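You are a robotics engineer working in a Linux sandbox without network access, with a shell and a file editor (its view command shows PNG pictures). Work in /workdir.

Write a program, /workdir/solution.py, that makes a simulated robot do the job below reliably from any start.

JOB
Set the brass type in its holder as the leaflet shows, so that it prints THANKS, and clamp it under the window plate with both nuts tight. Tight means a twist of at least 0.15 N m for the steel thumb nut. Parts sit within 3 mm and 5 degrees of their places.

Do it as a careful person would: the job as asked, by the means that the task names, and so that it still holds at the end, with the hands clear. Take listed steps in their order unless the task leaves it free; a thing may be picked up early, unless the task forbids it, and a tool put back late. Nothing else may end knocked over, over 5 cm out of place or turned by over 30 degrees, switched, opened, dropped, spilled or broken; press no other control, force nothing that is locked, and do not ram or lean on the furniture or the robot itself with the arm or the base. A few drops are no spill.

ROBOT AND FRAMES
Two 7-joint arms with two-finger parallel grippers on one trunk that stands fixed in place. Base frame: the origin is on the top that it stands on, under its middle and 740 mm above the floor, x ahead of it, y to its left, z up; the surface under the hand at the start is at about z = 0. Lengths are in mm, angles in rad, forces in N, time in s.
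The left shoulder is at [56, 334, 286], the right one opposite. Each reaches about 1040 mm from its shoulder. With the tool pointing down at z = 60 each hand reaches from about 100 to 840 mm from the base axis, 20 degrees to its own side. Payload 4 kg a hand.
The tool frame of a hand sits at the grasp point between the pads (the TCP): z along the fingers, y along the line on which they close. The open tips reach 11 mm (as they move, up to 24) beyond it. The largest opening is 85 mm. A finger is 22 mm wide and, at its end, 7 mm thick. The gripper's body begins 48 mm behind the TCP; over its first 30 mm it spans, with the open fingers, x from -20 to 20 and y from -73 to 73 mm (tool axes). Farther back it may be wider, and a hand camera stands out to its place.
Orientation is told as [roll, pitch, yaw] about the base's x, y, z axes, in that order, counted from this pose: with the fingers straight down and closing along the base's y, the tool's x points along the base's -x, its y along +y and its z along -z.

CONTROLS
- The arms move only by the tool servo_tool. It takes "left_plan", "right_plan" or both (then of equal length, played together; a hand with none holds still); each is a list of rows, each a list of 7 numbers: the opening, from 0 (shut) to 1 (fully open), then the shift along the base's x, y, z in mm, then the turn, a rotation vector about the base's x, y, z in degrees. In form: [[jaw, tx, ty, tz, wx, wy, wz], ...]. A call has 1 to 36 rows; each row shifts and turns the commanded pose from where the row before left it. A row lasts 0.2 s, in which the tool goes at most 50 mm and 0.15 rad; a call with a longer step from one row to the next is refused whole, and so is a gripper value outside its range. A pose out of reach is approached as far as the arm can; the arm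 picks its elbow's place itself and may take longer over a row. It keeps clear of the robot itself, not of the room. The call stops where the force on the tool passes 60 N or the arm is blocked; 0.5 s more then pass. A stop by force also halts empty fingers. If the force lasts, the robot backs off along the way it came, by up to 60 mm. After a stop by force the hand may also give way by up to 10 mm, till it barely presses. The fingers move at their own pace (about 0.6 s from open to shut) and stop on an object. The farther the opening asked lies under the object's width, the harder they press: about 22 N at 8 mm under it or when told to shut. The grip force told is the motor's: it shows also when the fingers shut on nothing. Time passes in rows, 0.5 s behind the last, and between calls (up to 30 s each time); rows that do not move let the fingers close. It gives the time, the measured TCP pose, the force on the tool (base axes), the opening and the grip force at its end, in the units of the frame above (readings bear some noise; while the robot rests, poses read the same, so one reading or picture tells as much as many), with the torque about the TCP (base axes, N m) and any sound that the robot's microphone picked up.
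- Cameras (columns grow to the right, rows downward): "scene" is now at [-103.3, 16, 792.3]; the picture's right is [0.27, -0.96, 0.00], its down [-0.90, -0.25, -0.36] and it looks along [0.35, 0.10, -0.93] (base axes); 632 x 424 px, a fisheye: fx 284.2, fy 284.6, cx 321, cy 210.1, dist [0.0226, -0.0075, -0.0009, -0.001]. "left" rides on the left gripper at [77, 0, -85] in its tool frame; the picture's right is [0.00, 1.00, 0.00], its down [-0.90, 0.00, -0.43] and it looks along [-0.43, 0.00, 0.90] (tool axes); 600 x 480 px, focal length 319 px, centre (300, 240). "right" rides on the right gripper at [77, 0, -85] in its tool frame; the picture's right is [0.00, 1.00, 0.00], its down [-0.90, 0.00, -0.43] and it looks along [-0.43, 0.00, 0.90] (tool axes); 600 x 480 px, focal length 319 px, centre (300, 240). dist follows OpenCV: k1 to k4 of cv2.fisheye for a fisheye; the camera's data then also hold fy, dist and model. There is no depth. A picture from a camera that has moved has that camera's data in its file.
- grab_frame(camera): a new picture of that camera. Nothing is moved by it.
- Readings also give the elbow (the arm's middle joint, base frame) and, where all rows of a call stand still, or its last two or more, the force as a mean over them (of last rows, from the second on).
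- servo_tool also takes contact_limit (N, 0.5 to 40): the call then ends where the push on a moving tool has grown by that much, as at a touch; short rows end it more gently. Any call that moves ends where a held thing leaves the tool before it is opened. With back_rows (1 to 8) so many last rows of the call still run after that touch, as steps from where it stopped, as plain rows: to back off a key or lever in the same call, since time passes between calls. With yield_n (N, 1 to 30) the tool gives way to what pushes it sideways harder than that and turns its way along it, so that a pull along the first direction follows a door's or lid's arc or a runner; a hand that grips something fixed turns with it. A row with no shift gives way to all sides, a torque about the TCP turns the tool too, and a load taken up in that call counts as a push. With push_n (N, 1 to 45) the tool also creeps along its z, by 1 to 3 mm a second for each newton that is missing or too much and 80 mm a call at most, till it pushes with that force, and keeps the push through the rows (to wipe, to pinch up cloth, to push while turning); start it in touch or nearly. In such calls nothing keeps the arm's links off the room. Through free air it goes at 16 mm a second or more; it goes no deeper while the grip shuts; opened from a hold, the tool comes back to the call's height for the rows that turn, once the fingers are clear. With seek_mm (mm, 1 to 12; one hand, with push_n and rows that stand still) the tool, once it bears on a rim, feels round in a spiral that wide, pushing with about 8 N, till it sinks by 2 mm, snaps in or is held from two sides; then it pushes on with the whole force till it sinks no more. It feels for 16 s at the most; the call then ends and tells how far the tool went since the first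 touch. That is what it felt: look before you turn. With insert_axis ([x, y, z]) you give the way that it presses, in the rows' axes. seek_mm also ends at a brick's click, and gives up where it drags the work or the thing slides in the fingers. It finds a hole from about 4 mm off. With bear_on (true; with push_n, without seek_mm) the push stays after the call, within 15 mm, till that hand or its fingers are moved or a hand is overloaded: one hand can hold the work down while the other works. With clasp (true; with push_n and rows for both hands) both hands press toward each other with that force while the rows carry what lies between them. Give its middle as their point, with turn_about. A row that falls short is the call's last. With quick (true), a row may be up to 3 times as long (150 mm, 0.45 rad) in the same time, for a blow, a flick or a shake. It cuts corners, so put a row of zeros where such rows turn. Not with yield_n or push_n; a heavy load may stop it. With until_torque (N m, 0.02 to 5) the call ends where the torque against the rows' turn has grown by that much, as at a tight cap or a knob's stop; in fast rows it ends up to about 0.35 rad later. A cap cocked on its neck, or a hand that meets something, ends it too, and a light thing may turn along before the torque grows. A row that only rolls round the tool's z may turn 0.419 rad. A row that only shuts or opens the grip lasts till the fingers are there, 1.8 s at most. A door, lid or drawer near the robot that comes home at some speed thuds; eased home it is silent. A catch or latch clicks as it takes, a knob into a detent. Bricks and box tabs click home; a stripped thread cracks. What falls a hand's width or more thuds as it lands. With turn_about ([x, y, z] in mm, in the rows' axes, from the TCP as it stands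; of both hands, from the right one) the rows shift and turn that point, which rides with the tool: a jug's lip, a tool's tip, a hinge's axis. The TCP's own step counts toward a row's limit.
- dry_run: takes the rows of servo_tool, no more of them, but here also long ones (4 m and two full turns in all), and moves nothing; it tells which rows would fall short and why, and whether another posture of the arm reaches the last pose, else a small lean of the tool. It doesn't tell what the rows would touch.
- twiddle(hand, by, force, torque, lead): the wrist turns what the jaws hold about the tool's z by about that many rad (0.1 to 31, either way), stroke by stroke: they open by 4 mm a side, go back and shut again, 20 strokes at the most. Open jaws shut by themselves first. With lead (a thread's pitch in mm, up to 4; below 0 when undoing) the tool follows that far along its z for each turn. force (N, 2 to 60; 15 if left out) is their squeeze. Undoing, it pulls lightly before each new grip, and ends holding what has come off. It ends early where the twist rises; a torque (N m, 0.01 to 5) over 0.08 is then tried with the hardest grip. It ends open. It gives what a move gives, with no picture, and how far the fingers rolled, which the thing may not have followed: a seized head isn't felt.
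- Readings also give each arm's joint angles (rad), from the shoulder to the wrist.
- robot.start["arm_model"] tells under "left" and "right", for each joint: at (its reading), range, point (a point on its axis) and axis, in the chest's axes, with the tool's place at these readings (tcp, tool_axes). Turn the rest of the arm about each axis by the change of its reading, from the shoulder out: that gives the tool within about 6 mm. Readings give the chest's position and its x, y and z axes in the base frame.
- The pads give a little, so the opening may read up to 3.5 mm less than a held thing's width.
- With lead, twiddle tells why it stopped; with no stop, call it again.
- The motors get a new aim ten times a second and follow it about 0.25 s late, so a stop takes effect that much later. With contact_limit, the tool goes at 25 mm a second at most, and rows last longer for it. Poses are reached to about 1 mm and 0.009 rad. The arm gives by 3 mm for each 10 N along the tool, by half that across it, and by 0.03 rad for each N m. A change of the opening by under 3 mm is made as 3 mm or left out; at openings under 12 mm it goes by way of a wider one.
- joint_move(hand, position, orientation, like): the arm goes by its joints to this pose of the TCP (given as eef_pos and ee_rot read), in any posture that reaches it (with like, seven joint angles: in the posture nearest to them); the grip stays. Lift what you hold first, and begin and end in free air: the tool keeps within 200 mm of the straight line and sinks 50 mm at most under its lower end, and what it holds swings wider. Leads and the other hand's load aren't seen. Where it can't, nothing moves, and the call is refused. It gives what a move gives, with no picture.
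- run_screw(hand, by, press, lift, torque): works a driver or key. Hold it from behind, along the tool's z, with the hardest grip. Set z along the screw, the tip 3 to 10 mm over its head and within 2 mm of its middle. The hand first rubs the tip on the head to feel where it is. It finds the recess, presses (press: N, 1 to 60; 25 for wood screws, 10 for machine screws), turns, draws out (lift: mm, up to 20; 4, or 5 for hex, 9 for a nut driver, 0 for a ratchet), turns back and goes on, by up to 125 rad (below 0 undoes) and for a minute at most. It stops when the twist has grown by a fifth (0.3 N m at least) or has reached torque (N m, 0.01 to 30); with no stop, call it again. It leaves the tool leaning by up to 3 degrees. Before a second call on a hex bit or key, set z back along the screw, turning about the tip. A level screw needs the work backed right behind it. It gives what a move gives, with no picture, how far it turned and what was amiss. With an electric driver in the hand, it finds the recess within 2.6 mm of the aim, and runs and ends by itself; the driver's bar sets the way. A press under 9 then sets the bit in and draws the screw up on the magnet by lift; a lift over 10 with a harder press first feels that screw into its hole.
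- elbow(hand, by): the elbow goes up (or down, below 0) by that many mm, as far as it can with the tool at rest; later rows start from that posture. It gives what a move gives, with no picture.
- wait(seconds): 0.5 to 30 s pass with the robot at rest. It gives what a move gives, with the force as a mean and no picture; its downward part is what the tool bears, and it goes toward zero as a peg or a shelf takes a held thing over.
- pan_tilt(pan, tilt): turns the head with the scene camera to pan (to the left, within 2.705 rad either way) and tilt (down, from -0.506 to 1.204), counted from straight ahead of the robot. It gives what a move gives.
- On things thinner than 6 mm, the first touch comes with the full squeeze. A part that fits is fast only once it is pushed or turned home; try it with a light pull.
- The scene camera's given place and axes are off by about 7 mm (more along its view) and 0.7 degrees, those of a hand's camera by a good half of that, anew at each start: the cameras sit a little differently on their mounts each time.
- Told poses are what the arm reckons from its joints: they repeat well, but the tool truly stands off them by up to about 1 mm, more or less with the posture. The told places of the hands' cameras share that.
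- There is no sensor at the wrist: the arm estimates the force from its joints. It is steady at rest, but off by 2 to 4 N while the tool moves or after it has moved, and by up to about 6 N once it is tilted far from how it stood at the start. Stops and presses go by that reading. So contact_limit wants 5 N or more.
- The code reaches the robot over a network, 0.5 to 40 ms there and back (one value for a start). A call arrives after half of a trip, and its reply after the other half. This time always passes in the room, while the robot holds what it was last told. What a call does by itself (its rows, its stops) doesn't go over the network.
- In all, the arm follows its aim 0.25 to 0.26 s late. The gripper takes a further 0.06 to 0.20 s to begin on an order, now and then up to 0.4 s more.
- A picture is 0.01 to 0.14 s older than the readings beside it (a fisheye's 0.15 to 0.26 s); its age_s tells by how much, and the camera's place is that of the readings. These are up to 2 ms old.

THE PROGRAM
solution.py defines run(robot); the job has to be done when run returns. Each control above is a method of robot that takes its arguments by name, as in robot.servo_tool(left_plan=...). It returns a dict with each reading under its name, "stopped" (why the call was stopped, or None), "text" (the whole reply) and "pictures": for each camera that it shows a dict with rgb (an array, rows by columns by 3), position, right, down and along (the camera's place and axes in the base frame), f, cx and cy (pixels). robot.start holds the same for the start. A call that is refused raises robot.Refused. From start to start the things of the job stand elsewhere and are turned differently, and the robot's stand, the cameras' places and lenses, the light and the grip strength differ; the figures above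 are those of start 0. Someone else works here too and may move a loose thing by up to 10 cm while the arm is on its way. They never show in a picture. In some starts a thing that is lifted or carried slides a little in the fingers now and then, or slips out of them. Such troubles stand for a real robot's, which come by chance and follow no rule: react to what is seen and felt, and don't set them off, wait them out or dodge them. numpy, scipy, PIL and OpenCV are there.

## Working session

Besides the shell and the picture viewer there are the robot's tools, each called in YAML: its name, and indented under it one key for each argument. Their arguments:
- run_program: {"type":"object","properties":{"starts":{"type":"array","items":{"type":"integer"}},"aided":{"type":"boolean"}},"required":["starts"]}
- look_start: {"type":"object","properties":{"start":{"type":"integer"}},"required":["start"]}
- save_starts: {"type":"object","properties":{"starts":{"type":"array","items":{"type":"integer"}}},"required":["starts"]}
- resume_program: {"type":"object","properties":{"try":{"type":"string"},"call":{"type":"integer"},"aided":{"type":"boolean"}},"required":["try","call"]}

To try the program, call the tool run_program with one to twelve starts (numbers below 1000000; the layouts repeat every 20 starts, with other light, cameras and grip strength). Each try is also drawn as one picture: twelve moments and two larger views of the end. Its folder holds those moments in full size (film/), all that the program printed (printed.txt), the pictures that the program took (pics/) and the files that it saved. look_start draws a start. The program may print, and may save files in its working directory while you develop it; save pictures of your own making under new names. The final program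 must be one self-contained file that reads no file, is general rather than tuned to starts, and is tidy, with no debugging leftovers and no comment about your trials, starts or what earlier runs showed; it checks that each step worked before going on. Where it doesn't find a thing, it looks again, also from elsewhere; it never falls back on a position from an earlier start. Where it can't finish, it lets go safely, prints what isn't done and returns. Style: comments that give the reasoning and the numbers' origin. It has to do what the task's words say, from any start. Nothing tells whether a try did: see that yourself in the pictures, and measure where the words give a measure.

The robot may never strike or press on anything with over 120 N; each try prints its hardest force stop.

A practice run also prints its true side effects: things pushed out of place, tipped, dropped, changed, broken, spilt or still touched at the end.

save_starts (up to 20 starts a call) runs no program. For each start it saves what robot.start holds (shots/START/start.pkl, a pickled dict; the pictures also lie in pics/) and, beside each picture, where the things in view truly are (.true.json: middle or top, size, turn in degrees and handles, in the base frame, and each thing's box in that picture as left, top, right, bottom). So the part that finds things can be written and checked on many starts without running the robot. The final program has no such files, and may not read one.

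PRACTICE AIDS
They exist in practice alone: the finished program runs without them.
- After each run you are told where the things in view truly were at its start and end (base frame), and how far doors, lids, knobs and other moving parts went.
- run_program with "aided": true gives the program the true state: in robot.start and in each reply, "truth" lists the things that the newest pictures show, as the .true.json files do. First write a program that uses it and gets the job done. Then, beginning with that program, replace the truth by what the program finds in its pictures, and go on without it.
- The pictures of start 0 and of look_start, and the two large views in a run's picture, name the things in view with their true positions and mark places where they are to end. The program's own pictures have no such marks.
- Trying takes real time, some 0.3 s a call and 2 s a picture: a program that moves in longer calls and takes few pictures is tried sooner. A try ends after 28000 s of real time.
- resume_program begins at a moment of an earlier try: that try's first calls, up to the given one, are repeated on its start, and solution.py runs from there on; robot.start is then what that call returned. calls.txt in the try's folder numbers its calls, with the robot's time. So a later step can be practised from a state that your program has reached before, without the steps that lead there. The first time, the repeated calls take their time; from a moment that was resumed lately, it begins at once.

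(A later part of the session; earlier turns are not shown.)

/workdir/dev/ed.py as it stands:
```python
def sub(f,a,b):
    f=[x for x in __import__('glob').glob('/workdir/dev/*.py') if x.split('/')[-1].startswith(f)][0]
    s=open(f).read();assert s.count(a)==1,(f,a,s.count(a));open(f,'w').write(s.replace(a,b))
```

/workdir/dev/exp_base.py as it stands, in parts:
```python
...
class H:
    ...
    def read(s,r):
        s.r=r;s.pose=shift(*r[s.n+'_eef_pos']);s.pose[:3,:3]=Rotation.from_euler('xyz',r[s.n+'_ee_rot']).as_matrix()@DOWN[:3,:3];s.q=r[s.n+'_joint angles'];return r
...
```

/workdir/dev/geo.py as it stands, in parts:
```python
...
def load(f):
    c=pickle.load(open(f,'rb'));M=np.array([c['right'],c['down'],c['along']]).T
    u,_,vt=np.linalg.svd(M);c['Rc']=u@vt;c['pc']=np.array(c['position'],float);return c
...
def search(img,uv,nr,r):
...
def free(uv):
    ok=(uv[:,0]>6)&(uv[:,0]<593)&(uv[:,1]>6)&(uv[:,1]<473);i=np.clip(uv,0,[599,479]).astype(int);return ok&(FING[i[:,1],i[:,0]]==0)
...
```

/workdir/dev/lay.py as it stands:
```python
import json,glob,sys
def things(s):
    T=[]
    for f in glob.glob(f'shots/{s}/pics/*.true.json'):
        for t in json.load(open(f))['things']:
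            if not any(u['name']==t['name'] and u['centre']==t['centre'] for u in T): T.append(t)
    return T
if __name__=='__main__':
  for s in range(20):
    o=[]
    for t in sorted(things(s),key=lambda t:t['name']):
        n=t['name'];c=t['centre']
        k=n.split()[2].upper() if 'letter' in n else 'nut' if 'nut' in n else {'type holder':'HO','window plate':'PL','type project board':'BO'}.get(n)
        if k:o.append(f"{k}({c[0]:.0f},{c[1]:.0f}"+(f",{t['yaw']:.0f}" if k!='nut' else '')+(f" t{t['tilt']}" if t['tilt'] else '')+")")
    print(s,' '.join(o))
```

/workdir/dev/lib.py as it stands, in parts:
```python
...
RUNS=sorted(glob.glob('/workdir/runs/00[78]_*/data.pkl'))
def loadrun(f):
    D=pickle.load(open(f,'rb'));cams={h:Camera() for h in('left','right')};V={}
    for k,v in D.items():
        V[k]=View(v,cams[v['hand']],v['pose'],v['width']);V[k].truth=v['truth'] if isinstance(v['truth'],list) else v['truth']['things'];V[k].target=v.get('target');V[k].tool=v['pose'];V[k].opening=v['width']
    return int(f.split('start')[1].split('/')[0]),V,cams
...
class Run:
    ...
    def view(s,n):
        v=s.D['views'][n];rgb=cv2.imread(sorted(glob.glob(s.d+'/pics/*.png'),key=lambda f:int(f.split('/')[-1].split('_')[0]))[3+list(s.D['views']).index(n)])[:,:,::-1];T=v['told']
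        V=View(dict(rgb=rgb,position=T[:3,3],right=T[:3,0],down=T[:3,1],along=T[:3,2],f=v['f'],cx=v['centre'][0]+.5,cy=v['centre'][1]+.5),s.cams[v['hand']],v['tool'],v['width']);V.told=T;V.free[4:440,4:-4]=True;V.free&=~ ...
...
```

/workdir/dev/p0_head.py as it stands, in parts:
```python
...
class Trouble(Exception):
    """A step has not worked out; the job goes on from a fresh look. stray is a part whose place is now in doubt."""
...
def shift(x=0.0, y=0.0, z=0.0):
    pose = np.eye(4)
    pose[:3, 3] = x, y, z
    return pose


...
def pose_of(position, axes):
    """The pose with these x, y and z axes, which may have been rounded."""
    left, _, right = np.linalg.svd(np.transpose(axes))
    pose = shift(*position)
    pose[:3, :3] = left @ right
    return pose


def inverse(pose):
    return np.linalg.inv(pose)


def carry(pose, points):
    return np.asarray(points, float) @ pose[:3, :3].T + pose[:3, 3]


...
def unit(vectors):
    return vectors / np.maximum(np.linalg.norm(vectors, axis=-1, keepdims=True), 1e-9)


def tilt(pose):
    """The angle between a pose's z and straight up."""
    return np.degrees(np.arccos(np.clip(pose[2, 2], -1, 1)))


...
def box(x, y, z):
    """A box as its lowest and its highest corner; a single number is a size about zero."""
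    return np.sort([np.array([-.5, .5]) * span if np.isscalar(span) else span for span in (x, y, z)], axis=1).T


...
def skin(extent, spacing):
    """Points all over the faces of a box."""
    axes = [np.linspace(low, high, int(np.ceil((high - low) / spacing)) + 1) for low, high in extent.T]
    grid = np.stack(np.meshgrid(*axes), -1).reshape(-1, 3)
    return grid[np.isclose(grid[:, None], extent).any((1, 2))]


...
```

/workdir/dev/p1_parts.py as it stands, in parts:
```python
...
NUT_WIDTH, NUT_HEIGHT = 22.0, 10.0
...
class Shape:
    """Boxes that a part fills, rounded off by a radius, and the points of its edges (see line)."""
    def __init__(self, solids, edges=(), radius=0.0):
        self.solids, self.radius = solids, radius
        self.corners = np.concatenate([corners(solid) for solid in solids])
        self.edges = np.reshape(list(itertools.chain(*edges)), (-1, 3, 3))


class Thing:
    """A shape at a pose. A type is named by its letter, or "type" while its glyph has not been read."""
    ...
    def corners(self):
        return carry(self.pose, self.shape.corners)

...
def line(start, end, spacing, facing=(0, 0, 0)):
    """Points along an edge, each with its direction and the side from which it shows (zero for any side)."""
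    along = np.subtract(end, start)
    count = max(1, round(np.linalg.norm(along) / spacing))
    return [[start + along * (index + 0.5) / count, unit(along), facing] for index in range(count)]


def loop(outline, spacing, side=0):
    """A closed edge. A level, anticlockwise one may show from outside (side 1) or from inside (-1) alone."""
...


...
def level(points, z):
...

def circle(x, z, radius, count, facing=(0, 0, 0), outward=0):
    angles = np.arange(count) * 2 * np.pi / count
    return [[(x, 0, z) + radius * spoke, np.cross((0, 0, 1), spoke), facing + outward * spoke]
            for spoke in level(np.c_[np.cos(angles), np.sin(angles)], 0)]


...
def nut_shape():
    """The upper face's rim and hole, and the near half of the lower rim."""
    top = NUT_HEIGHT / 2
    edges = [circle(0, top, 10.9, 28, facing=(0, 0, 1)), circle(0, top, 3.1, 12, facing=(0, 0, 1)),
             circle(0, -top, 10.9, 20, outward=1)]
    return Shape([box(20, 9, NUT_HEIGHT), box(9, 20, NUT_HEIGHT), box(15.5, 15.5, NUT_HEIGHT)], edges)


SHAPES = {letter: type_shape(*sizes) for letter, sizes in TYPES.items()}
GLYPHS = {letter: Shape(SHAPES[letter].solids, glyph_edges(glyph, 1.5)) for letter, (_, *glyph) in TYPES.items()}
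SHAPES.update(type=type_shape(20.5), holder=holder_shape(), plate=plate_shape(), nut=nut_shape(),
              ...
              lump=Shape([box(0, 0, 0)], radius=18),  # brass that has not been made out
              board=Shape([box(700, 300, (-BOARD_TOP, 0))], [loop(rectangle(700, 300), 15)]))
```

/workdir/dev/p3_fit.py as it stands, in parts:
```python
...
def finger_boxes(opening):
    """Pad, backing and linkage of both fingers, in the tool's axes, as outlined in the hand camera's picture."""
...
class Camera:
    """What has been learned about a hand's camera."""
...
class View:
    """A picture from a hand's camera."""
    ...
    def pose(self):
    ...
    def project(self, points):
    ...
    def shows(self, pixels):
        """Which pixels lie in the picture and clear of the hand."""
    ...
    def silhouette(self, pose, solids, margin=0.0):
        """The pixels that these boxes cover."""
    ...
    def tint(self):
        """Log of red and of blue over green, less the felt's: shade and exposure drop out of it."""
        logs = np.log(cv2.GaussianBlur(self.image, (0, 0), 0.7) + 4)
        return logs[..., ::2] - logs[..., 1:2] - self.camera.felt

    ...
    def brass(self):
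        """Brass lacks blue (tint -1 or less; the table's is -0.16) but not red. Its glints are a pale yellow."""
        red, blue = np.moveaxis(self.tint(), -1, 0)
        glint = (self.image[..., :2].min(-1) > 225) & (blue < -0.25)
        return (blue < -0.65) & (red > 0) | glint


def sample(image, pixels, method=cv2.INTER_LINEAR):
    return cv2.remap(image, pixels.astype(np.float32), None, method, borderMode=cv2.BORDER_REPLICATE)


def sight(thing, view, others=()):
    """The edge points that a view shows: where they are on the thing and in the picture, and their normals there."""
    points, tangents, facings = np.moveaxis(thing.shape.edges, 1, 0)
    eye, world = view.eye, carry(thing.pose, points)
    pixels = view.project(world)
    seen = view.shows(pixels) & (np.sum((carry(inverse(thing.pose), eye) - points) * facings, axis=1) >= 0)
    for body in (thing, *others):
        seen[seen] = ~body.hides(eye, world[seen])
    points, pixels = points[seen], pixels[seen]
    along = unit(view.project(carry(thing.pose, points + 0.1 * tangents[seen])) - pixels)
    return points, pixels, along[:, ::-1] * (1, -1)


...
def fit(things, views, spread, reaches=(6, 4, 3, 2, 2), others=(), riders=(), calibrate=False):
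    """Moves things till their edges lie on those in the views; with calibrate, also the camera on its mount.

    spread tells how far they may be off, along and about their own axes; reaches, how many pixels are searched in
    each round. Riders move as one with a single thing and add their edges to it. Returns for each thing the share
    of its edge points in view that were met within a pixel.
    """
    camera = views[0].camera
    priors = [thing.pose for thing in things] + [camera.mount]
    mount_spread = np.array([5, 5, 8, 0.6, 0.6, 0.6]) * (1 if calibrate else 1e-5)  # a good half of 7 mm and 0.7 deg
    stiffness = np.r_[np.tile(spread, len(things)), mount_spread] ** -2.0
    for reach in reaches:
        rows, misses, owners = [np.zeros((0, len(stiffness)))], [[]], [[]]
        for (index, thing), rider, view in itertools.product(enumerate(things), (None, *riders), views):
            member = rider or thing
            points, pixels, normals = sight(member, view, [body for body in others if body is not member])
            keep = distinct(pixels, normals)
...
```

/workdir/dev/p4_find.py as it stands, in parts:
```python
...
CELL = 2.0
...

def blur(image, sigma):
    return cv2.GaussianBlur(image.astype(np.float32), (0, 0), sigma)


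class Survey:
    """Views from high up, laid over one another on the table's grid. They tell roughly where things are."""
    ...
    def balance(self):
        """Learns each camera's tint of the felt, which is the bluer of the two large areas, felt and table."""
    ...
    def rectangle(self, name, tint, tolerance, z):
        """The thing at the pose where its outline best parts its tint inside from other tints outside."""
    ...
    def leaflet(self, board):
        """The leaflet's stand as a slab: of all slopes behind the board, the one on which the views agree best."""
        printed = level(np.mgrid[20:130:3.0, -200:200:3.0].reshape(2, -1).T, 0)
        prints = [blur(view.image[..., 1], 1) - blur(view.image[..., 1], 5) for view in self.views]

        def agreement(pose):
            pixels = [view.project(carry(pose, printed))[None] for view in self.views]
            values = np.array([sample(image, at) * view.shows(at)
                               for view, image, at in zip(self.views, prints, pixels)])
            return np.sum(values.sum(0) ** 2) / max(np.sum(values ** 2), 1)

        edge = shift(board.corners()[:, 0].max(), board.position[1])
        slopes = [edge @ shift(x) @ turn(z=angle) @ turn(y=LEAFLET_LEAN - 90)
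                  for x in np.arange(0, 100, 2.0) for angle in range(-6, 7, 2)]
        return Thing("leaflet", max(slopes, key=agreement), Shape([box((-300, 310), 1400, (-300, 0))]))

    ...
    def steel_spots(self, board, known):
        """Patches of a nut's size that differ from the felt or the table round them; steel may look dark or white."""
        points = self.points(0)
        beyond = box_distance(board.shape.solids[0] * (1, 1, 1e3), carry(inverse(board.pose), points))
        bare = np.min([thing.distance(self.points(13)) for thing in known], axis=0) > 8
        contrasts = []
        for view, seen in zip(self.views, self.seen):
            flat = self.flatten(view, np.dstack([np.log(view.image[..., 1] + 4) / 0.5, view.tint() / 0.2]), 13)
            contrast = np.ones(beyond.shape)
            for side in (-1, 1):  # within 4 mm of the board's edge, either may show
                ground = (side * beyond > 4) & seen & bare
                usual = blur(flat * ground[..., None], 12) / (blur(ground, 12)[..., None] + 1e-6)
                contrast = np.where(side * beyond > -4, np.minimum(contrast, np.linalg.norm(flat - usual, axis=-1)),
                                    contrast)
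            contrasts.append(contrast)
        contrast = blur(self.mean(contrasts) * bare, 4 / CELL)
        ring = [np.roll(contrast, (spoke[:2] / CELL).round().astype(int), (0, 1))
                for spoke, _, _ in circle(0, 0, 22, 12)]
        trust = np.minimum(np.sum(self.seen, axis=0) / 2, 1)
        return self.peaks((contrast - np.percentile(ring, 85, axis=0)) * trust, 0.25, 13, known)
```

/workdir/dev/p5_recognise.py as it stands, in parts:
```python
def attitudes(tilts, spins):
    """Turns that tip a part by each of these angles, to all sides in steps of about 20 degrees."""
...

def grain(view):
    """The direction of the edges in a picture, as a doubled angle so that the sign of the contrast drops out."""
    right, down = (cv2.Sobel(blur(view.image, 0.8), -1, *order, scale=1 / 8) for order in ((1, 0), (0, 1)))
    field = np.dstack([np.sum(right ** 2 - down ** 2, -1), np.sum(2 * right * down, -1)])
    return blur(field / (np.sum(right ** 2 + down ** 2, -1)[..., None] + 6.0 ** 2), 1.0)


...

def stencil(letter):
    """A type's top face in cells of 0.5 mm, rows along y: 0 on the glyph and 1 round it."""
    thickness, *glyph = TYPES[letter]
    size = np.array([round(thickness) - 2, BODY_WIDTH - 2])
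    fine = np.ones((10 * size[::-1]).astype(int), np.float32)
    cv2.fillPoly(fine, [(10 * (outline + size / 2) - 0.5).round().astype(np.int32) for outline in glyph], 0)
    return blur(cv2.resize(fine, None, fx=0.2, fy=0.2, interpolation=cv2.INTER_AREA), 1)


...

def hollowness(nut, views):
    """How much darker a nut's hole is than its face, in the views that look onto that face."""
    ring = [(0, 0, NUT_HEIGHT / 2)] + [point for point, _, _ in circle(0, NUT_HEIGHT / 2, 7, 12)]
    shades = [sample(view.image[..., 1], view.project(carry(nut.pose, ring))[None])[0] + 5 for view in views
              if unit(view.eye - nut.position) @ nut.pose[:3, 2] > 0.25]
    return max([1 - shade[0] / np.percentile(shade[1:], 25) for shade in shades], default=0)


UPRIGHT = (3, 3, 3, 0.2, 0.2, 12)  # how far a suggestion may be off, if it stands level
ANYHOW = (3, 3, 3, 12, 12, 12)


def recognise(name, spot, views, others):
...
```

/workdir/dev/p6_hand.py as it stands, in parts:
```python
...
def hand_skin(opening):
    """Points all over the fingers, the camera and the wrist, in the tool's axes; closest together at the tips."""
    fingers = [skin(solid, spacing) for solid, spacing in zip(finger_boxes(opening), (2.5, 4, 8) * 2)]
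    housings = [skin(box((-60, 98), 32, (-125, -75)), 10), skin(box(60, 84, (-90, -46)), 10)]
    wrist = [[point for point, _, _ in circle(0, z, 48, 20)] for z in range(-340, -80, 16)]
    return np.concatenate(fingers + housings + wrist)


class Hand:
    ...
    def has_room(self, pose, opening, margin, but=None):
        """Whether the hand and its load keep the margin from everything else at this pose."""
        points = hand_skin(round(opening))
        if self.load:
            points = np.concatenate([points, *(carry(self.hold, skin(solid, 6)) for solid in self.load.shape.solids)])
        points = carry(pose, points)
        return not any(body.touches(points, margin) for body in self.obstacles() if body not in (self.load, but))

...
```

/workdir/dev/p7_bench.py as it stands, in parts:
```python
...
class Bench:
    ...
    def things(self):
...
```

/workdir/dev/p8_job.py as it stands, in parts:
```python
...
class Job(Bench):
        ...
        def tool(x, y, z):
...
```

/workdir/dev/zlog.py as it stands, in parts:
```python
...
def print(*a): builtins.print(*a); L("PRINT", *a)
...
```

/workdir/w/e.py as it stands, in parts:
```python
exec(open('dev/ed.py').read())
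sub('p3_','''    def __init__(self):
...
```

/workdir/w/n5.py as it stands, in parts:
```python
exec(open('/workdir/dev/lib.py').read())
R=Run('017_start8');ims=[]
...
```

```bash
cd /workdir; grep -A22 "not got the K" runs/017_start7/log.txt | cut -c1-200; grep -B6 -A3 "SOUND" runs/017*/log.txt | cut -c1-220; grep -h PRINT runs/017_start7/log.txt | cut -c1-140;  cat > w/n6.py <<'E'
exec(open('/workdir/dev/lib.py').read())
R=Run('017_start7');ns=sorted(R.D['views']);i=ns.index(313)
for n in ns[i:i+2]: print(n,[(t['centre'],t['yaw'],t['tilt']) for t in R.view(n).truth if 'letter k' in t['name']])
E
python3 w/n6.py
```

```text
[ 316    525   568] PRINT While trying to set the K: the fingers have not got the K.
[ 316    525   568] > get_clear
[ 316    525   568]  > release
[ 318    528   569]   glide [480.47  73.9   86.53   0.26   0.21   8.48] miss [-0.53 -0.08 -0.    0.    0.   -0.  ]  w32.0
[ 318    528   569] > take_stock K[483.49  75.22  18.94   0.01  -0.1    8.26]
[ 318    528   569]  > examine type [483.49  75.22  16.  ]
[ 327    542   589]   recognise [321, 324, 327] None
[ 338    567   618]   recognise [330, 333, 338] None
[ 338    567   618]  > survey ((260,150,280,0),(260,230,300,90),(260,30,300,90),(270,100,280,180))
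[ 357    624   661]  > find_again plate[390.7  -87.77  22.87  -0.05  -0.37 -91.8 ] (-0.62,-0.08) 0.25 (23.00,13,33,45) .
[ 366    637   673]   fit plate[390.67 -87.73  22.6   -0.04  -0.62 -91.8 ] by [-0.04 -0.03 -0.4   0.62 -0.02  0.  ] met 0.90 views [360, 363, 366]
[ 366    637   673]   fit plate[390.67 -87.73  22.58  -0.04  -0.61 -91.8 ] by [-0.04 -0.03  9.58  0.61 -0.02  0.  ] met 0.90 views [360, 363, 366]
[ 366    637   674]   fit plate[390.67 -87.73  22.62  -0.04  -0.63 -91.8 ] by [ -0.04  -0.03 -10.38   0.63  -0.02   0.  ] met 0.89 views [360, 363, 366]
[ 366    637   674]   fit plate[389.83 -88.12  29.55   3.53  -6.72 -91.57] by [  0.37  -0.86 -15.45   6.61   3.73   0.24] met 0.66 views [360, 363, 366]
[ 366    637   674]  < find_again [390.67 -87.73  22.58  -0.04  -0.61 -91.8 ]
[ 366    637   674]  > find_again holder[283.6    5.94  25.25   0.     0.03 -91.72] (0.10,-0.03) 0.07 (25.00) .
[ 375    656   689]   fit holder[283.66   5.91  24.61  -0.09   0.3  -91.76] by [ 0.04  0.06 -0.39 -0.3  -0.1  -0.04] met 1.00 views [369, 372, 375]
[ 375    656   689]  < find_again [283.66   5.91  24.61  -0.09   0.3  -91.76]
[ 375    656   689]  > find_parts .
[ 375    656   689]   > examine type [448. 130.  18.]
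[ 384    669   701]    recognise [378, 381, 384] K[450.02 131.69  19.76  -0.04  -0.01   8.61]
[ 384    669   701]   < examine K[450.02 131.69  19.     0.     0.     8.61]
[ 384    669   703] > set_type K
runs/017_start8/log.txt-[ 258    485   528]    > take type[ 476.24  -52.71   20.1   -95.02  151.27 -160.22] [ 466.34  -62.28   40.58   32.3   -33.21 -135.39] 30.00
runs/017_start8/log.txt-[ 259    486   529]     glide [ 453.37  -74.89   57.84   32.3   -33.21 -135.39] miss [ 0.64 -0.84  0.35  0.18  0.2  -0.15]  w42.0
runs/017_start8/log.txt-[ 260    488   530]     glide [ 466.34  -62.28   40.58   32.3   -33.21 -135.39] miss [-0.69  0.19 -0.11  0.18  0.2  -0.15]  w42.0
runs/017_start8/log.txt-[ 262    490   533]   glide [ 466.18  -62.71   85.16   32.5   -33.3  -135.21] miss [ 0.82  0.21 -0.29  0.03 -0.12  0.08]  w30.0
runs/017_start8/log.txt-[ 262    490   533]   > put_down [ 300.   -160.     18.25   -0.    -90.    180.  ]
runs/017_start8/log.txt-[ 264    493   537]    STOPPED joint_move stopped (left hand): the held thing left the tool; the commanded pose is now the measured one
runs/017_start8/log.txt:[ 264    493   537]    SOUND heard: thud
runs/017_start8/log.txt-[ 264    493   537] PRINT While trying to set the T: the type has slipped out of the fingers.
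runs/017_start8/log.txt-[ 264    493   537] > get_clear
runs/017_start8/log.txt-[ 264    493   537] > take_stock type[ 463.92  -45.66  110.82  134.65 -114.38 -126.07]
[ 164    322   331] PRINT While trying to set the T: the T has slid in the fingers.
[ 189    352   367] PRINT While trying to set the T: the T has slipped out of the fingers.
[ 212    378   394] PRINT While trying to set the T: the T has slid in the fingers.
[ 316    525   568] PRINT While trying to set the K: the fingers have not got the K.
[ 394    680   713] PRINT While trying to set the K: the K has slipped out of the fingers.
[ 417    721   759] PRINT While trying to set the K: the K has slid in the fingers.
[ 491    833   889] PRINT While trying to lay the plate on: the plate has slipped out of the fingers.
[ 525    901   946] PRINT While trying to lay the plate on: the plate is not where it was.
[ 552    969  1003] PRINT While trying to lay the plate on: there is no way to grip the plate.
[ 578   1034  1059] PRINT While trying to lay the plate on: there is no way to grip the plate.
[ 604   1106  1122] PRINT While trying to lay the plate on: there is no way to grip the plate.
[ 630   1162  1168] PRINT While trying to lay the plate on: there is no way to grip the plate.
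[ 656   1234  1220] PRINT While trying to lay the plate on: there is no way to grip the plate.
[ 682   1291  1264] PRINT While trying to lay the plate on: there is no way to grip the plate.
[ 708   1362  1317] PRINT While trying to lay the plate on: there is no way to grip the plate.
[ 742   1430  1371] PRINT While trying to lay the plate on: the fingers have not got the plate.
[ 744   1433  1374] PRINT While withdrawing: the right hand has fallen short.
[ 745   1447  1382] PRINT Not done: lay the plate on, put the first nut on, put the second nut on, tighten the first nut, tighten the second
313 [([484.0, 76.0, 20.0], 8.0, 0)]
321 [([450.0, 132.0, 20.0], 9.0, 0)]
```

```bash
cd /workdir; cp -r dev w/dev_backup_1; python3 - <<'E'
exec(open('dev/ed.py').read())
# ---- parts
sub('p1_','''        self.edges = np.reshape(list(itertools.chain(*edges)), (-1, 3, 3))
''','''        self.skin = np.concatenate([skin(solid, 6) for solid in solids]) if len(edges) else self.corners
        self.edges = np.reshape(list(itertools.chain(*edges)), (-1, 4, 3))
''')
sub('p1_','''    """Points along an edge, each with its direction and the side from which it shows (zero for any side)."""''',
 '''    """Points along an edge, each with its direction and two sides from which it shows (zero for any side)."""''')
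sub('p1_','unit(along), facing] for index','unit(along), facing, facing] for index')
sub('p1_','''def circle(x, z, radius, count, facing=(0, 0, 0), outward=0):
    angles = np.arange(count) * 2 * np.pi / count
    return [[(x, 0, z) + radius * spoke, np.cross((0, 0, 1), spoke), facing + outward * spoke]
            for spoke in level(np.c_[np.cos(angles), np.sin(angles)], 0)]
''','''def spokes(count):
    angles = np.arange(count) * 2 * np.pi / count
    return level(np.c_[np.cos(angles), np.sin(angles)], 0)


def circle(x, z, radius, count, facing=(0, 0, 0), outward=False):
    return [[(x, 0, z) + radius * spoke, np.cross((0, 0, 1), spoke), facing, spoke if outward else facing]
            for spoke in spokes(count)]
''')
sub('p1_','''    """The upper face's rim and hole, and the near half of the lower rim."""
    top = NUT_HEIGHT / 2
    edges = [circle(0, top, 10.9, 28, facing=(0, 0, 1)), circle(0, top, 3.1, 12, facing=(0, 0, 1)),
             circle(0, -top, 10.9, 20, outward=1)]
    return Shape([box(20, 9, NUT_HEIGHT), box(9, 20, NUT_HEIGHT), box(15.5, 15.5, NUT_HEIGHT)], edges)
''','''    """Both faces look the same, but the thread only takes it with its z up."""
    edges = [circle(0, side * NUT_HEIGHT / 2, radius, count, (0, 0, side), outward) for side in (-1, 1)
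             for radius, count, outward in ((10.9, 28, True), (3.1, 12, False))]
    return Shape([box(20, 9, NUT_HEIGHT), box(9, 20, NUT_HEIGHT), box(15.5, 15.5, NUT_HEIGHT)], edges)
''')
sub('p1_','''GLYPHS = {''','''GLYPHS = {''')
sub('p1_','''[loop(rectangle(700, 300), 15)]))''','''[loop(rectangle(700, 300), 15)]))
KNURL = Shape(SHAPES["nut"].solids,  # the grooves round a nut
              [line(11 * spoke - (0, 0, 4.5), 11 * spoke + (0, 0, 4.5), 3, spoke) for spoke in spokes(24)])


''')
# ---- fit
sub('p3_','''    points, tangents, facings = np.moveaxis(thing.shape.edges, 1, 0)
    eye, world = view.eye, carry(thing.pose, points)
    pixels = view.project(world)
    seen = view.shows(pixels) & (np.sum((carry(inverse(thing.pose), eye) - points) * facings, axis=1) >= 0)
''','''    points, tangents, *facings = np.moveaxis(thing.shape.edges, 1, 0)
    eye, world = view.eye, carry(thing.pose, points)
    pixels = view.project(world)
    seen = view.shows(pixels) & (np.sum((carry(inverse(thing.pose), eye) - points) * facings, axis=-1).max(0) >= 0)
''')
sub('p3_','''    camera = views[0].camera
''','''    if not views:
        raise Trouble(f"there is no clear view of the {things[0].name}")
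    camera = views[0].camera
''')
sub('p4_','''        ring = [np.roll(contrast, (spoke[:2] / CELL).round().astype(int), (0, 1))
                for spoke, _, _ in circle(0, 0, 22, 12)]
''','''        ring = [np.roll(contrast, (22 / CELL * spoke[:2]).round().astype(int), (0, 1)) for spoke in spokes(12)]
''')
sub('p6_','''[[point for point, _, _ in circle(0, z, 48, 20)] for z in range(-340, -80, 16)]''','''[48 * spokes(20) + (0, 0, z) for z in range(-340, -80, 16)]''')
sub('p6_','''np.concatenate([points, *(carry(self.hold, skin(solid, 6)) for solid in self.load.shape.solids)])''','''np.concatenate([points, carry(self.hold, self.load.shape.skin)])''')
E
head -5 dev/p2_kin.py; head -c 300 dev/p5_recognise.py; tail -c 200 dev/p4_find.py
```

```text
MAST = box((-60, 10), 60, (0, 800))  # which carries the head, as the hand cameras show it


class Arm:
    """An arm's kinematics, from the model in robot.start."""


def attitudes(tilts, spins):
    """Turns that tip a part by each of these angles, to all sides in steps of about 20 degrees."""
    return [turn(z=side) @ turn(y=angle) @ turn(z=spin) for angle in tilts for spin in spins
            for side in np.linspace(0, 360, int(1 + 18 * np.sin(np.radians(ape(int), (0, 1)) for spoke in spokes(12)]
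        trust = np.minimum(np.sum(self.seen, axis=0) / 2, 1)
        return self.peaks((contrast - np.percentile(ring, 85, axis=0)) * trust, 0.25, 13, known)
```

```bash
cd /workdir; python3 - <<'E'
exec(open('dev/ed.py').read())
sub('p1_','''        self.skin = np.concatenate([skin(solid, 6) for solid in solids]) if len(edges) else self.corners
        self.edges = np.reshape(list(itertools.chain(*edges)), (-1, 4, 3))
''','''        self.edges = np.reshape(list(itertools.chain(*edges)), (-1, 4, 3))

    @functools.cached_property
    def skin(self):
        return np.concatenate([skin(solid, 6) for solid in self.solids])
''')
s=open('dev/p5_recognise.py').read()
a=s.index('def grain(view)');b=s.index('def stencil')
s=s[:a]+'''def doubled(normals):
    """Directions as doubled angles, like View.grain."""
    return np.c_[normals[:, 0] ** 2 - normals[:, 1] ** 2, 2 * normals.prod(1)].astype(np.float32)


def suggest(name, spot, turns, views, count):
    """The things near a spot whose edges best match the views, when each view may shift them by up to 26 pixels."""
    windows = [np.lib.stride_tricks.sliding_window_view(np.pad(view.grain, ((26, 26), (26, 26), (0, 0))), (53, 53),
                                                        (0, 1))[..., ::2, ::2] for view in views]
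    shifts = np.mgrid[-26:27:2, -26:27:2][::-1].reshape(2, -1).T
    nearness = np.exp(-np.sum(shifts ** 2, axis=1) / 60 ** 2)
    shape, ranked = Shape(KNURL.solids, [KNURL.edges, SHAPES[name].edges]) if name == "nut" else None, []
    for attitude in turns:
        thing, score = Thing(name, shift(*spot) @ attitude, shape), 0
        planes, levels = [0.3 * np.eye(3)], [0.3 * spot]
        for view, window in zip(views, windows):
            _, pixels, normals = sight(thing, view)
            columns, rows = pixels.round().astype(int).T
            match = np.tensordot(doubled(normals), window[rows, columns]).ravel() * nearness / (len(pixels) + 10)
            ray = view.pose[:3, :3] @ unit(np.r_[view.project(spot) + shifts[match.argmax()] - view.centre, view.focal])
            planes.append(4 * (np.eye(3) - np.outer(ray, ray)))
            levels.append(planes[-1] @ view.eye)
            score += match.max()
        thing.pose[:3, 3] = np.linalg.lstsq(np.concatenate(planes), np.concatenate(levels), rcond=None)[0]
        ranked.append((score, Thing(name, thing.pose)))
    return [thing for _, thing in sorted(ranked, key=lambda entry: -entry[0])[:count]]


def agreement(thing, views, others):
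    """How well the pictures' grain runs along a thing's edges, from -1 to 1."""
    products = []
    for view in views:
        _, pixels, normals = sight(thing, view, others)
        columns, rows = pixels.round().astype(int).T
        products.extend(np.sum(doubled(normals) * view.grain[rows, columns], axis=1))
    return sum(products) / (len(products) + 10)


'''+s[b:]
a=s.index('def hollowness');b=s.index('UPRIGHT =')
s=s[:a]+'''def hollowness(nut, views):
    """How much darker a nut's hole is than its face, in the views that look onto a face."""
    face, darkness = np.r_[[(0, 0, 0)], 7 * spokes(12)], [0]
    for view, side in itertools.product(views, (-1, 1)):
        if side * unit(view.eye - nut.position) @ nut.pose[:3, 2] > 0.25:
            pixels = view.project(carry(nut.pose @ shift(z=side * NUT_HEIGHT / 2), face))
            hole, *ring = sample(view.image[..., 1], pixels[None])[0] + 5
            darkness.append(1 - hole / np.percentile(ring, 25))
    return max(darkness)


'''+s[b:]
open('dev/p5_recognise.py','w').write(s)
sub('p3_','''        return (blue < -0.65) & (red > 0) | glint
''','''        return (blue < -0.65) & (red > 0) | glint

    @functools.cached_property
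    def grain(self):
        """The direction of the edges, as a doubled angle so that the sign of the contrast drops out."""
        right, down = (cv2.Sobel(blur(self.image, 0.8), -1, *order, scale=1 / 8) for order in ((1, 0), (0, 1)))
        field = np.dstack([np.sum(right ** 2 - down ** 2, -1), np.sum(2 * right * down, -1)])
        return blur(field / (np.sum(right ** 2 + down ** 2, -1)[..., None] + 6.0 ** 2), 1.0)


def blur(image, sigma):
    return cv2.GaussianBlur(image.astype(np.float32), (0, 0), sigma)
''')
sub('p3_','np.log(cv2.GaussianBlur(self.image, (0, 0), 0.7) + 4)','np.log(blur(self.image, 0.7) + 4)')
sub('p4_','''def blur(image, sigma):
    return cv2.GaussianBlur(image.astype(np.float32), (0, 0), sigma)


''','')
sub('p4_','def agreement(pose):','def accord(pose):')
sub('p4_','key=agreement)','key=accord)')
s=open('dev/lib.py').read()
s=s.replace("cams={h:Camera() for h in('left','right')};V={}","cams={h:blank_camera() for h in('left','right')};V={}")
s=s.replace("V[k]=View(v,cams[v['hand']],v['pose'],v['width']);","V[k]=old_view(v,cams[v['hand']]);")
s=s.replace("def loadrun(f):","""def blank_camera():
    c=Camera.__new__(Camera);c.mount=np.eye(4);c.bias=np.eye(4);c.place=np.eye(4);c.felt=np.zeros(2,np.float32);return c
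def old_view(v,cam):
    V=View(v,cam,v['pose'],v['width']);V.told=pose_of(v['position'],[v[k] for k in('right','down','along')]);V.free[4:440,4:-4]=True;V.free&=~V.silhouette(v['pose'],finger_boxes(v['width']),.5);return V
def loadrun(f):""")
open('dev/lib.py','w').write(s)
E
cat > dev/cases.py <<'E'
# recognition cases: (label, name, spot, views, truth or None)
import re
def old_cases(only=None):
    M=pickle.load(open('/workdir/w/mounts.pkl','rb'));rng=np.random.default_rng(0)
    for f in RUNS:
        s,V,cams=loadrun(f);S=Survey([v for k,v in V.items() if '_S' in k],[]);S.balance()
        for h in cams: cams[h].mount=M[s,h]
        for k in [k for k in V if '_O' in k and k.endswith('_0')]:
            vs=[V[k],V[k[:-1]+'1']];ts=[t for t in vs[1].truth if t['name']==vs[1].target]
            if not ts: continue
            t=min(ts,key=lambda t:np.linalg.norm(np.array(t['centre'])-vs[1].tool[:3,3]));nut='nut' in t['name'];e=rng.normal(0,4,2)
            if only in(None,'nut' if nut else 'type'): yield f'{s}{k}','nut' if nut else 'type',np.r_[np.array(t['centre'][:2])+e,13 if nut else 18],vs,t
def run_cases(pattern,only=None):
    for d in sorted(glob.glob(f'/workdir/runs/{pattern}')):
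        R=Run(d)
        for line in open(d+'/log.txt'):
            m=re.search(r'> examine (\w+) [\[(]([^\])]*)',line)
            if m: name,spot=m[1],np.array(m[2].replace(',',' ').split(),float)
            m=re.search(r'recognise (\[[^\]]*\])',line)
            if m and only in(None,name):
                vs=[R.view(n) for n in eval(m[1])];ts=[t for v in vs for t in v.truth if ('nut' if name=='nut' else 'letter') in t['name'] and np.linalg.norm(np.array(t['centre'][:2])-spot[:2])<45]
                yield f"{d.split('/')[-1].replace('_start','.')}:{vs[0].n}",name,spot,vs,min(ts,key=lambda t:np.linalg.norm(np.array(t['centre'][:2])-spot[:2]),default=None)
E
cat > w/n7.py <<'E'
exec(open('/workdir/dev/lib.py').read());exec(open('/workdir/dev/cases.py').read())
out=[]
for lab,name,spot,vs,t in itertools.chain(old_cases('nut'),run_cases('017*','nut')):
    C=[]
    for tilts,spread,count in(((0,),UPRIGHT,1),(range(15,91,15),ANYHOW,16)):
        for th in suggest('nut',spot,attitudes(tilts,(0,)),vs,count):
            fit([th],vs,spread,(8,6,4,3));m=fit([th],vs,spread,(4,3,2,2))[0];tl=min(tilt(th.pose),180-tilt(th.pose))
            err=np.linalg.norm(th.position-t['centre']) if t else 99;dt=abs(tl-min(t['tilt'],180-t['tilt'])) if t else 99
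            C.append((err,dt,tl,th.corners()[:,2].min(),m,hollowness(th,vs),agreement(th,vs,()),agreement(Thing('nut',th.pose,KNURL),vs,())))
    C=np.array(C);out.append((lab,t,C));ok=(C[:,0]<2.5)&(C[:,1]<6);sc=C[:,4]+C[:,6]+C[:,7]*.5+np.minimum(1.5*C[:,5],.85)*.5
    f=lambda m:str(C[m][sc[m].argmax()]) if m.any() else '-'
    print(lab,t and t['tilt'],f(ok),'| bad',f(~ok&((C[:,0]>4)|(C[:,1]>15))))
pickle.dump(out,open('w/nutc.pkl','wb'))
E
time python3 w/n7.py
```

```text
18left_O4_0 0 [ 1.36  2.96  2.96 -0.4   0.85  0.76  0.49 -0.04] | bad [ 2.1  21.61 21.61 -2.95  0.68  0.76  0.35 -0.02]
8left_O3_0 47 [ 1.33  0.07 47.07 -1.14  0.93  0.96  0.52  0.28] | bad [ 4.49 22.08 69.08 -3.35  0.68  0.    0.38  0.21]
8left_O4_0 0 [ 0.72  1.67  1.67  7.61  0.93  0.91  0.7  -0.03] | bad [10.63 58.33 58.33 11.76  0.66  0.9   0.45  0.08]
0left_O5_0 0 [1.32 5.71 5.71 7.21 0.79 0.8  0.58 0.01] | bad [ 1.26 18.51 18.51  5.79  0.65  0.8   0.6   0.02]
0right_O1_0 0 [ 1.6   4.    4.    6.53  0.82  0.79  0.58 -0.03] | bad [ 2.44 22.15 22.15  3.47  0.7   0.77  0.58  0.11]
11left_O3_0 0 [ 1.92  5.81  5.81 -0.64  0.86  0.78  0.54  0.03] | bad [ 9.18 53.37 53.37  2.72  0.62  0.61  0.31  0.09]
11left_O4_0 0 [ 1.66  1.04  1.04  8.57  0.93  0.93  0.61 -0.  ] | bad [ 9.37 54.73 54.73 10.72  0.7   0.86  0.4   0.07]
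13left_O4_0 31 [ 0.44  3.34 27.66  0.94  0.87  0.87  0.52 -0.01] | bad [ 6.3   5.18 36.18  5.53  0.74  0.6   0.34  0.04]
13right_O2_0 0 [0.93 4.52 4.52 7.6  0.96 0.94 0.59 0.  ] | bad [10.48 55.71 55.71 11.63  0.61  0.94  0.39  0.17]
14left_O4_0 0 [0.76 5.3  5.3  6.47 0.89 0.87 0.61 0.01] | bad [ 7.02 51.7  51.7   8.32  0.73  0.89  0.36  0.12]
14right_O2_0 0 [ 1.25  5.19  5.19  7.85  0.93  0.78  0.56 -0.04] | bad [ 9.43 49.91 49.91 11.23  0.56  0.79  0.33  0.11]
16left_O4_0 40 [ 0.83  0.23 39.77  0.34  0.92  0.79  0.47  0.12] | bad [ 4.27  7.86 32.14 -2.81  0.61  0.19  0.23  0.18]
16left_O5_0 0 [1.9  4.12 4.12 8.46 0.92 0.91 0.61 0.01] | bad [ 2.17 22.29 22.29  5.49  0.73  0.91  0.66  0.01]
19left_O3_0 0 [ 1.57  5.72  5.72 -0.69  0.96  0.86  0.51 -0.06] | bad [ 1.62 19.59 19.59 -3.23  0.75  0.79  0.39 -0.07]
19right_O3_0 0 [1.61 0.01 0.01 9.41 0.9  0.89 0.58 0.  ] | bad [ 1.01 16.76 16.76  6.03  0.69  0.89  0.62  0.  ]
3right_O1_0 0 [ 0.55  0.02  0.02 -0.35  0.89  0.59  0.52  0.02] | bad [ 4.5  47.08 47.08 -1.65  0.6   0.56  0.23  0.02]
3right_O2_0 0 [ 0.57  5.84  5.84  6.41  0.94  0.8   0.57 -0.  ] | bad [ 7.22 53.06 53.06  8.94  0.68  0.73  0.32  0.04]
6left_O6_0 0 [ 1.18  3.2   3.2   7.12  0.84  0.93  0.66 -0.02] | bad [ 2.69 23.87 23.87  3.44  0.69  0.94  0.74  0.07]
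017.0:130 0 [ 0.85  1.78  1.78  7.94  0.85  0.92  0.67 -0.03] | bad [ 7.29 41.93 41.93  9.64  0.62  0.59  0.37  0.19]
017.0:139 0 [ 1.47  0.63  0.63  7.57  0.88  0.9   0.64 -0.01] | bad [ 2.78 22.66 22.66  6.51  0.59  0.85  0.47  0.13]
017.0:422 0 [ 1.68  2.67  2.67  7.72  0.94  0.9   0.68 -0.02] | bad [ 7.43 41.05 41.05  9.53  0.69  0.9   0.42  0.16]
017.0:469 0 [ 1.53  2.05  2.05  7.24  0.9   0.87  0.71 -0.03] | bad [ 7.35 42.14 42.14  9.4   0.64  0.67  0.44  0.15]
017.0:496 0 [1.11 1.4  1.4  7.32 0.89 0.88 0.71 0.01] | bad [ 7.43 41.6  41.6   9.56  0.63  0.68  0.43  0.15]
017.3:132 0 [ 1.08  0.    0.    8.72  0.76  0.94  0.67 -0.02] | bad [ 7.78 39.65 39.65 10.44  0.66  0.95  0.44  0.2 ]
017.3:141 0 [ 1.27  2.43  2.43 -1.49  0.85  0.65  0.64 -0.03] | bad [ 7.1  43.04 43.04  1.39  0.67  0.63  0.33  0.1 ]
017.4:134 0 [0.35 1.42 1.42 7.52 0.91 0.9  0.64 0.03] | bad [ 7.7  42.08 42.08 10.16  0.74  0.91  0.42  0.12]
017.4:143 0 [ 1.42  0.77  0.77 -1.42  0.88  0.7   0.69 -0.03] | bad [ 6.73 43.69 43.69  1.07  0.7   0.66  0.4   0.2 ]
017.4:407 0 [ 0.46  2.78  2.78  7.53  0.94  0.87  0.75 -0.03] | bad [ 7.03 41.41 41.41  9.31  0.66  0.68  0.41  0.16]
017.5:136 0 [ 0.42  2.22  2.22  7.63  0.83  0.92  0.65 -0.03] | bad [ 7.25 39.06 39.06  9.71  0.65  0.95  0.41  0.13]
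017.5:145 0 [ 1.42  3.87  3.87 -1.08  0.93  0.91  0.68  0.01] | bad [ 5.08 38.07 38.07 -1.02  0.66  0.82  0.4   0.01]
017.6:132 0 [0.68 3.4  3.4  7.01 0.87 0.93 0.67 0.03] | bad [ 5.73 41.61 41.61  8.04  0.66  0.83  0.41  0.18]
017.6:141 25 [ 1.28  4.61 20.39  0.03  0.9   0.84  0.58  0.  ] | bad [ 1.37 24.96  0.04  2.68  0.63  0.84  0.44  0.05]
017.6:605 0 [ 0.37  1.73  1.73  7.57  0.84  0.92  0.67 -0.01] | bad [ 7.44 39.26 39.26 10.23  0.65  0.92  0.42  0.19]
017.6:632 0 [ 0.86  3.34  3.34  7.13  0.86  0.93  0.63 -0.  ] | bad [ 6.81 40.13 40.13  8.96  0.69  0.69  0.42  0.15]
017.6:659 0 [ 0.49  0.95  0.95  7.47  0.89  0.94  0.65 -0.03] | bad [ 6.12 41.74 41.74  8.62  0.66  0.93  0.44  0.14]
017.6:686 0 [ 0.6   0.56  0.56  7.87  0.88  0.93  0.66 -0.02] | bad [ 7.21 41.04 41.04  9.19  0.74  0.67  0.41  0.12]
017.6:708 0 [ 1.12  0.7   0.7   7.4   0.88  0.85  0.68 -0.03] | bad [ 6.78 39.38 39.38  9.46  0.64  0.81  0.44  0.1 ]
017.6:735 0 [ 0.25  1.25  1.25  7.75  0.88  0.92  0.65 -0.02] | bad [ 7.28 39.46 39.46  9.57  0.69  0.92  0.41  0.15]
017.6:756 0 [ 0.78  1.77  1.77  7.03  0.9   0.89  0.7  -0.04] | bad [ 6.51 42.18 42.18  8.97  0.63  0.74  0.39  0.15]
017.6:783 0 [ 0.72  1.17  1.17  7.66  0.88  0.92  0.66 -0.01] | bad [ 7.17 39.21 39.21  9.47  0.73  0.67  0.42  0.12]
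017.6:827 0 [ 0.12  0.76  0.76  7.76  0.88  0.92  0.68 -0.04] | bad [ 7.17 41.53 41.53  9.4   0.62  0.78  0.43  0.15]
017.7:135 0 [0.51 0.02 0.02 8.01 0.94 0.9  0.68 0.02] | bad [ 8.17 44.05 44.05 10.09  0.81  0.82  0.39  0.11]
017.7:146 24 [ 0.89  1.62 22.38  0.76  0.89  0.79  0.53  0.03] | bad [ 8.71 16.37 40.37  6.72  0.73  0.78  0.26  0.08]
017.8:136 0 [0.27 1.17 1.17 7.92 0.97 0.91 0.71 0.01] | bad [ 6.5  41.49 41.49  8.72  0.71  0.68  0.42  0.12]
017.8:145 47 [ 1.11  0.56 47.56  0.66  0.92  0.92  0.55  0.15] | bad [ 3.2  38.35  8.65  1.26  0.61  0.82  0.32  0.05]
017.8:605 90 [ 0.54  0.36 89.64  1.46  0.84  0.9   0.4   0.43] | bad [ 5.15 30.18 59.82 -3.39  0.49  0.44  0.11  0.3 ]
017.8:614 90 [ 0.54  0.65 89.35  1.24  0.82  0.91  0.41  0.4 ] | bad [ 5.87 22.82 67.18 -4.62  0.62  0.43  0.16  0.32]
017.8:623 90 [ 0.6   0.17 89.83  1.45  0.83  0.89  0.38  0.4 ] | bad [ 0.66 47.41 42.59 -0.34  0.65  0.    0.2   0.18]
017.8:640 90 [ 0.35  0.35 89.65  0.97  0.92  0.87  0.37  0.29] | bad [ 4.48 74.71 15.29  7.02  0.66  0.25  0.15  0.04]
017.8:660 90 [ 0.71  0.04 89.96  0.94  0.89  0.4   0.38  0.44] | bad [ 3.67 17.93 72.07 -0.66  0.65  0.08  0.26  0.29]
017.8:688 90 [ 0.23  0.06 89.94  9.15  0.83  0.75  0.43  0.27] | bad [ 2.97 16.64 73.36  8.27  0.63  0.29  0.26  0.24]
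017.8:707 90 [ 0.46  0.28 89.72  8.74  0.75  0.49  0.37  0.47] | bad [ 2.77 17.13 72.87  7.78  0.63  0.36  0.23  0.36]
017.8:732 180 [0.79 1.41 1.41 7.59 0.92 0.9  0.69 0.02] | bad [ 7.6  43.67 43.67  9.87  0.65  0.83  0.42  0.16]
017.9:134 0 [ 0.77  1.78  1.78  6.9   0.88  0.85  0.61 -0.  ] | bad [ 4.28 31.8  31.8   7.47  0.64  0.66  0.38  0.13]
017.9:145 0 [ 1.76  1.22  1.22  6.12  0.89  0.91  0.69 -0.02] | bad [ 6.11 41.82 41.82  8.03  0.62  0.92  0.41  0.13]
real	0m44.018s
user	0m44.281s
sys	0m0.778s
```

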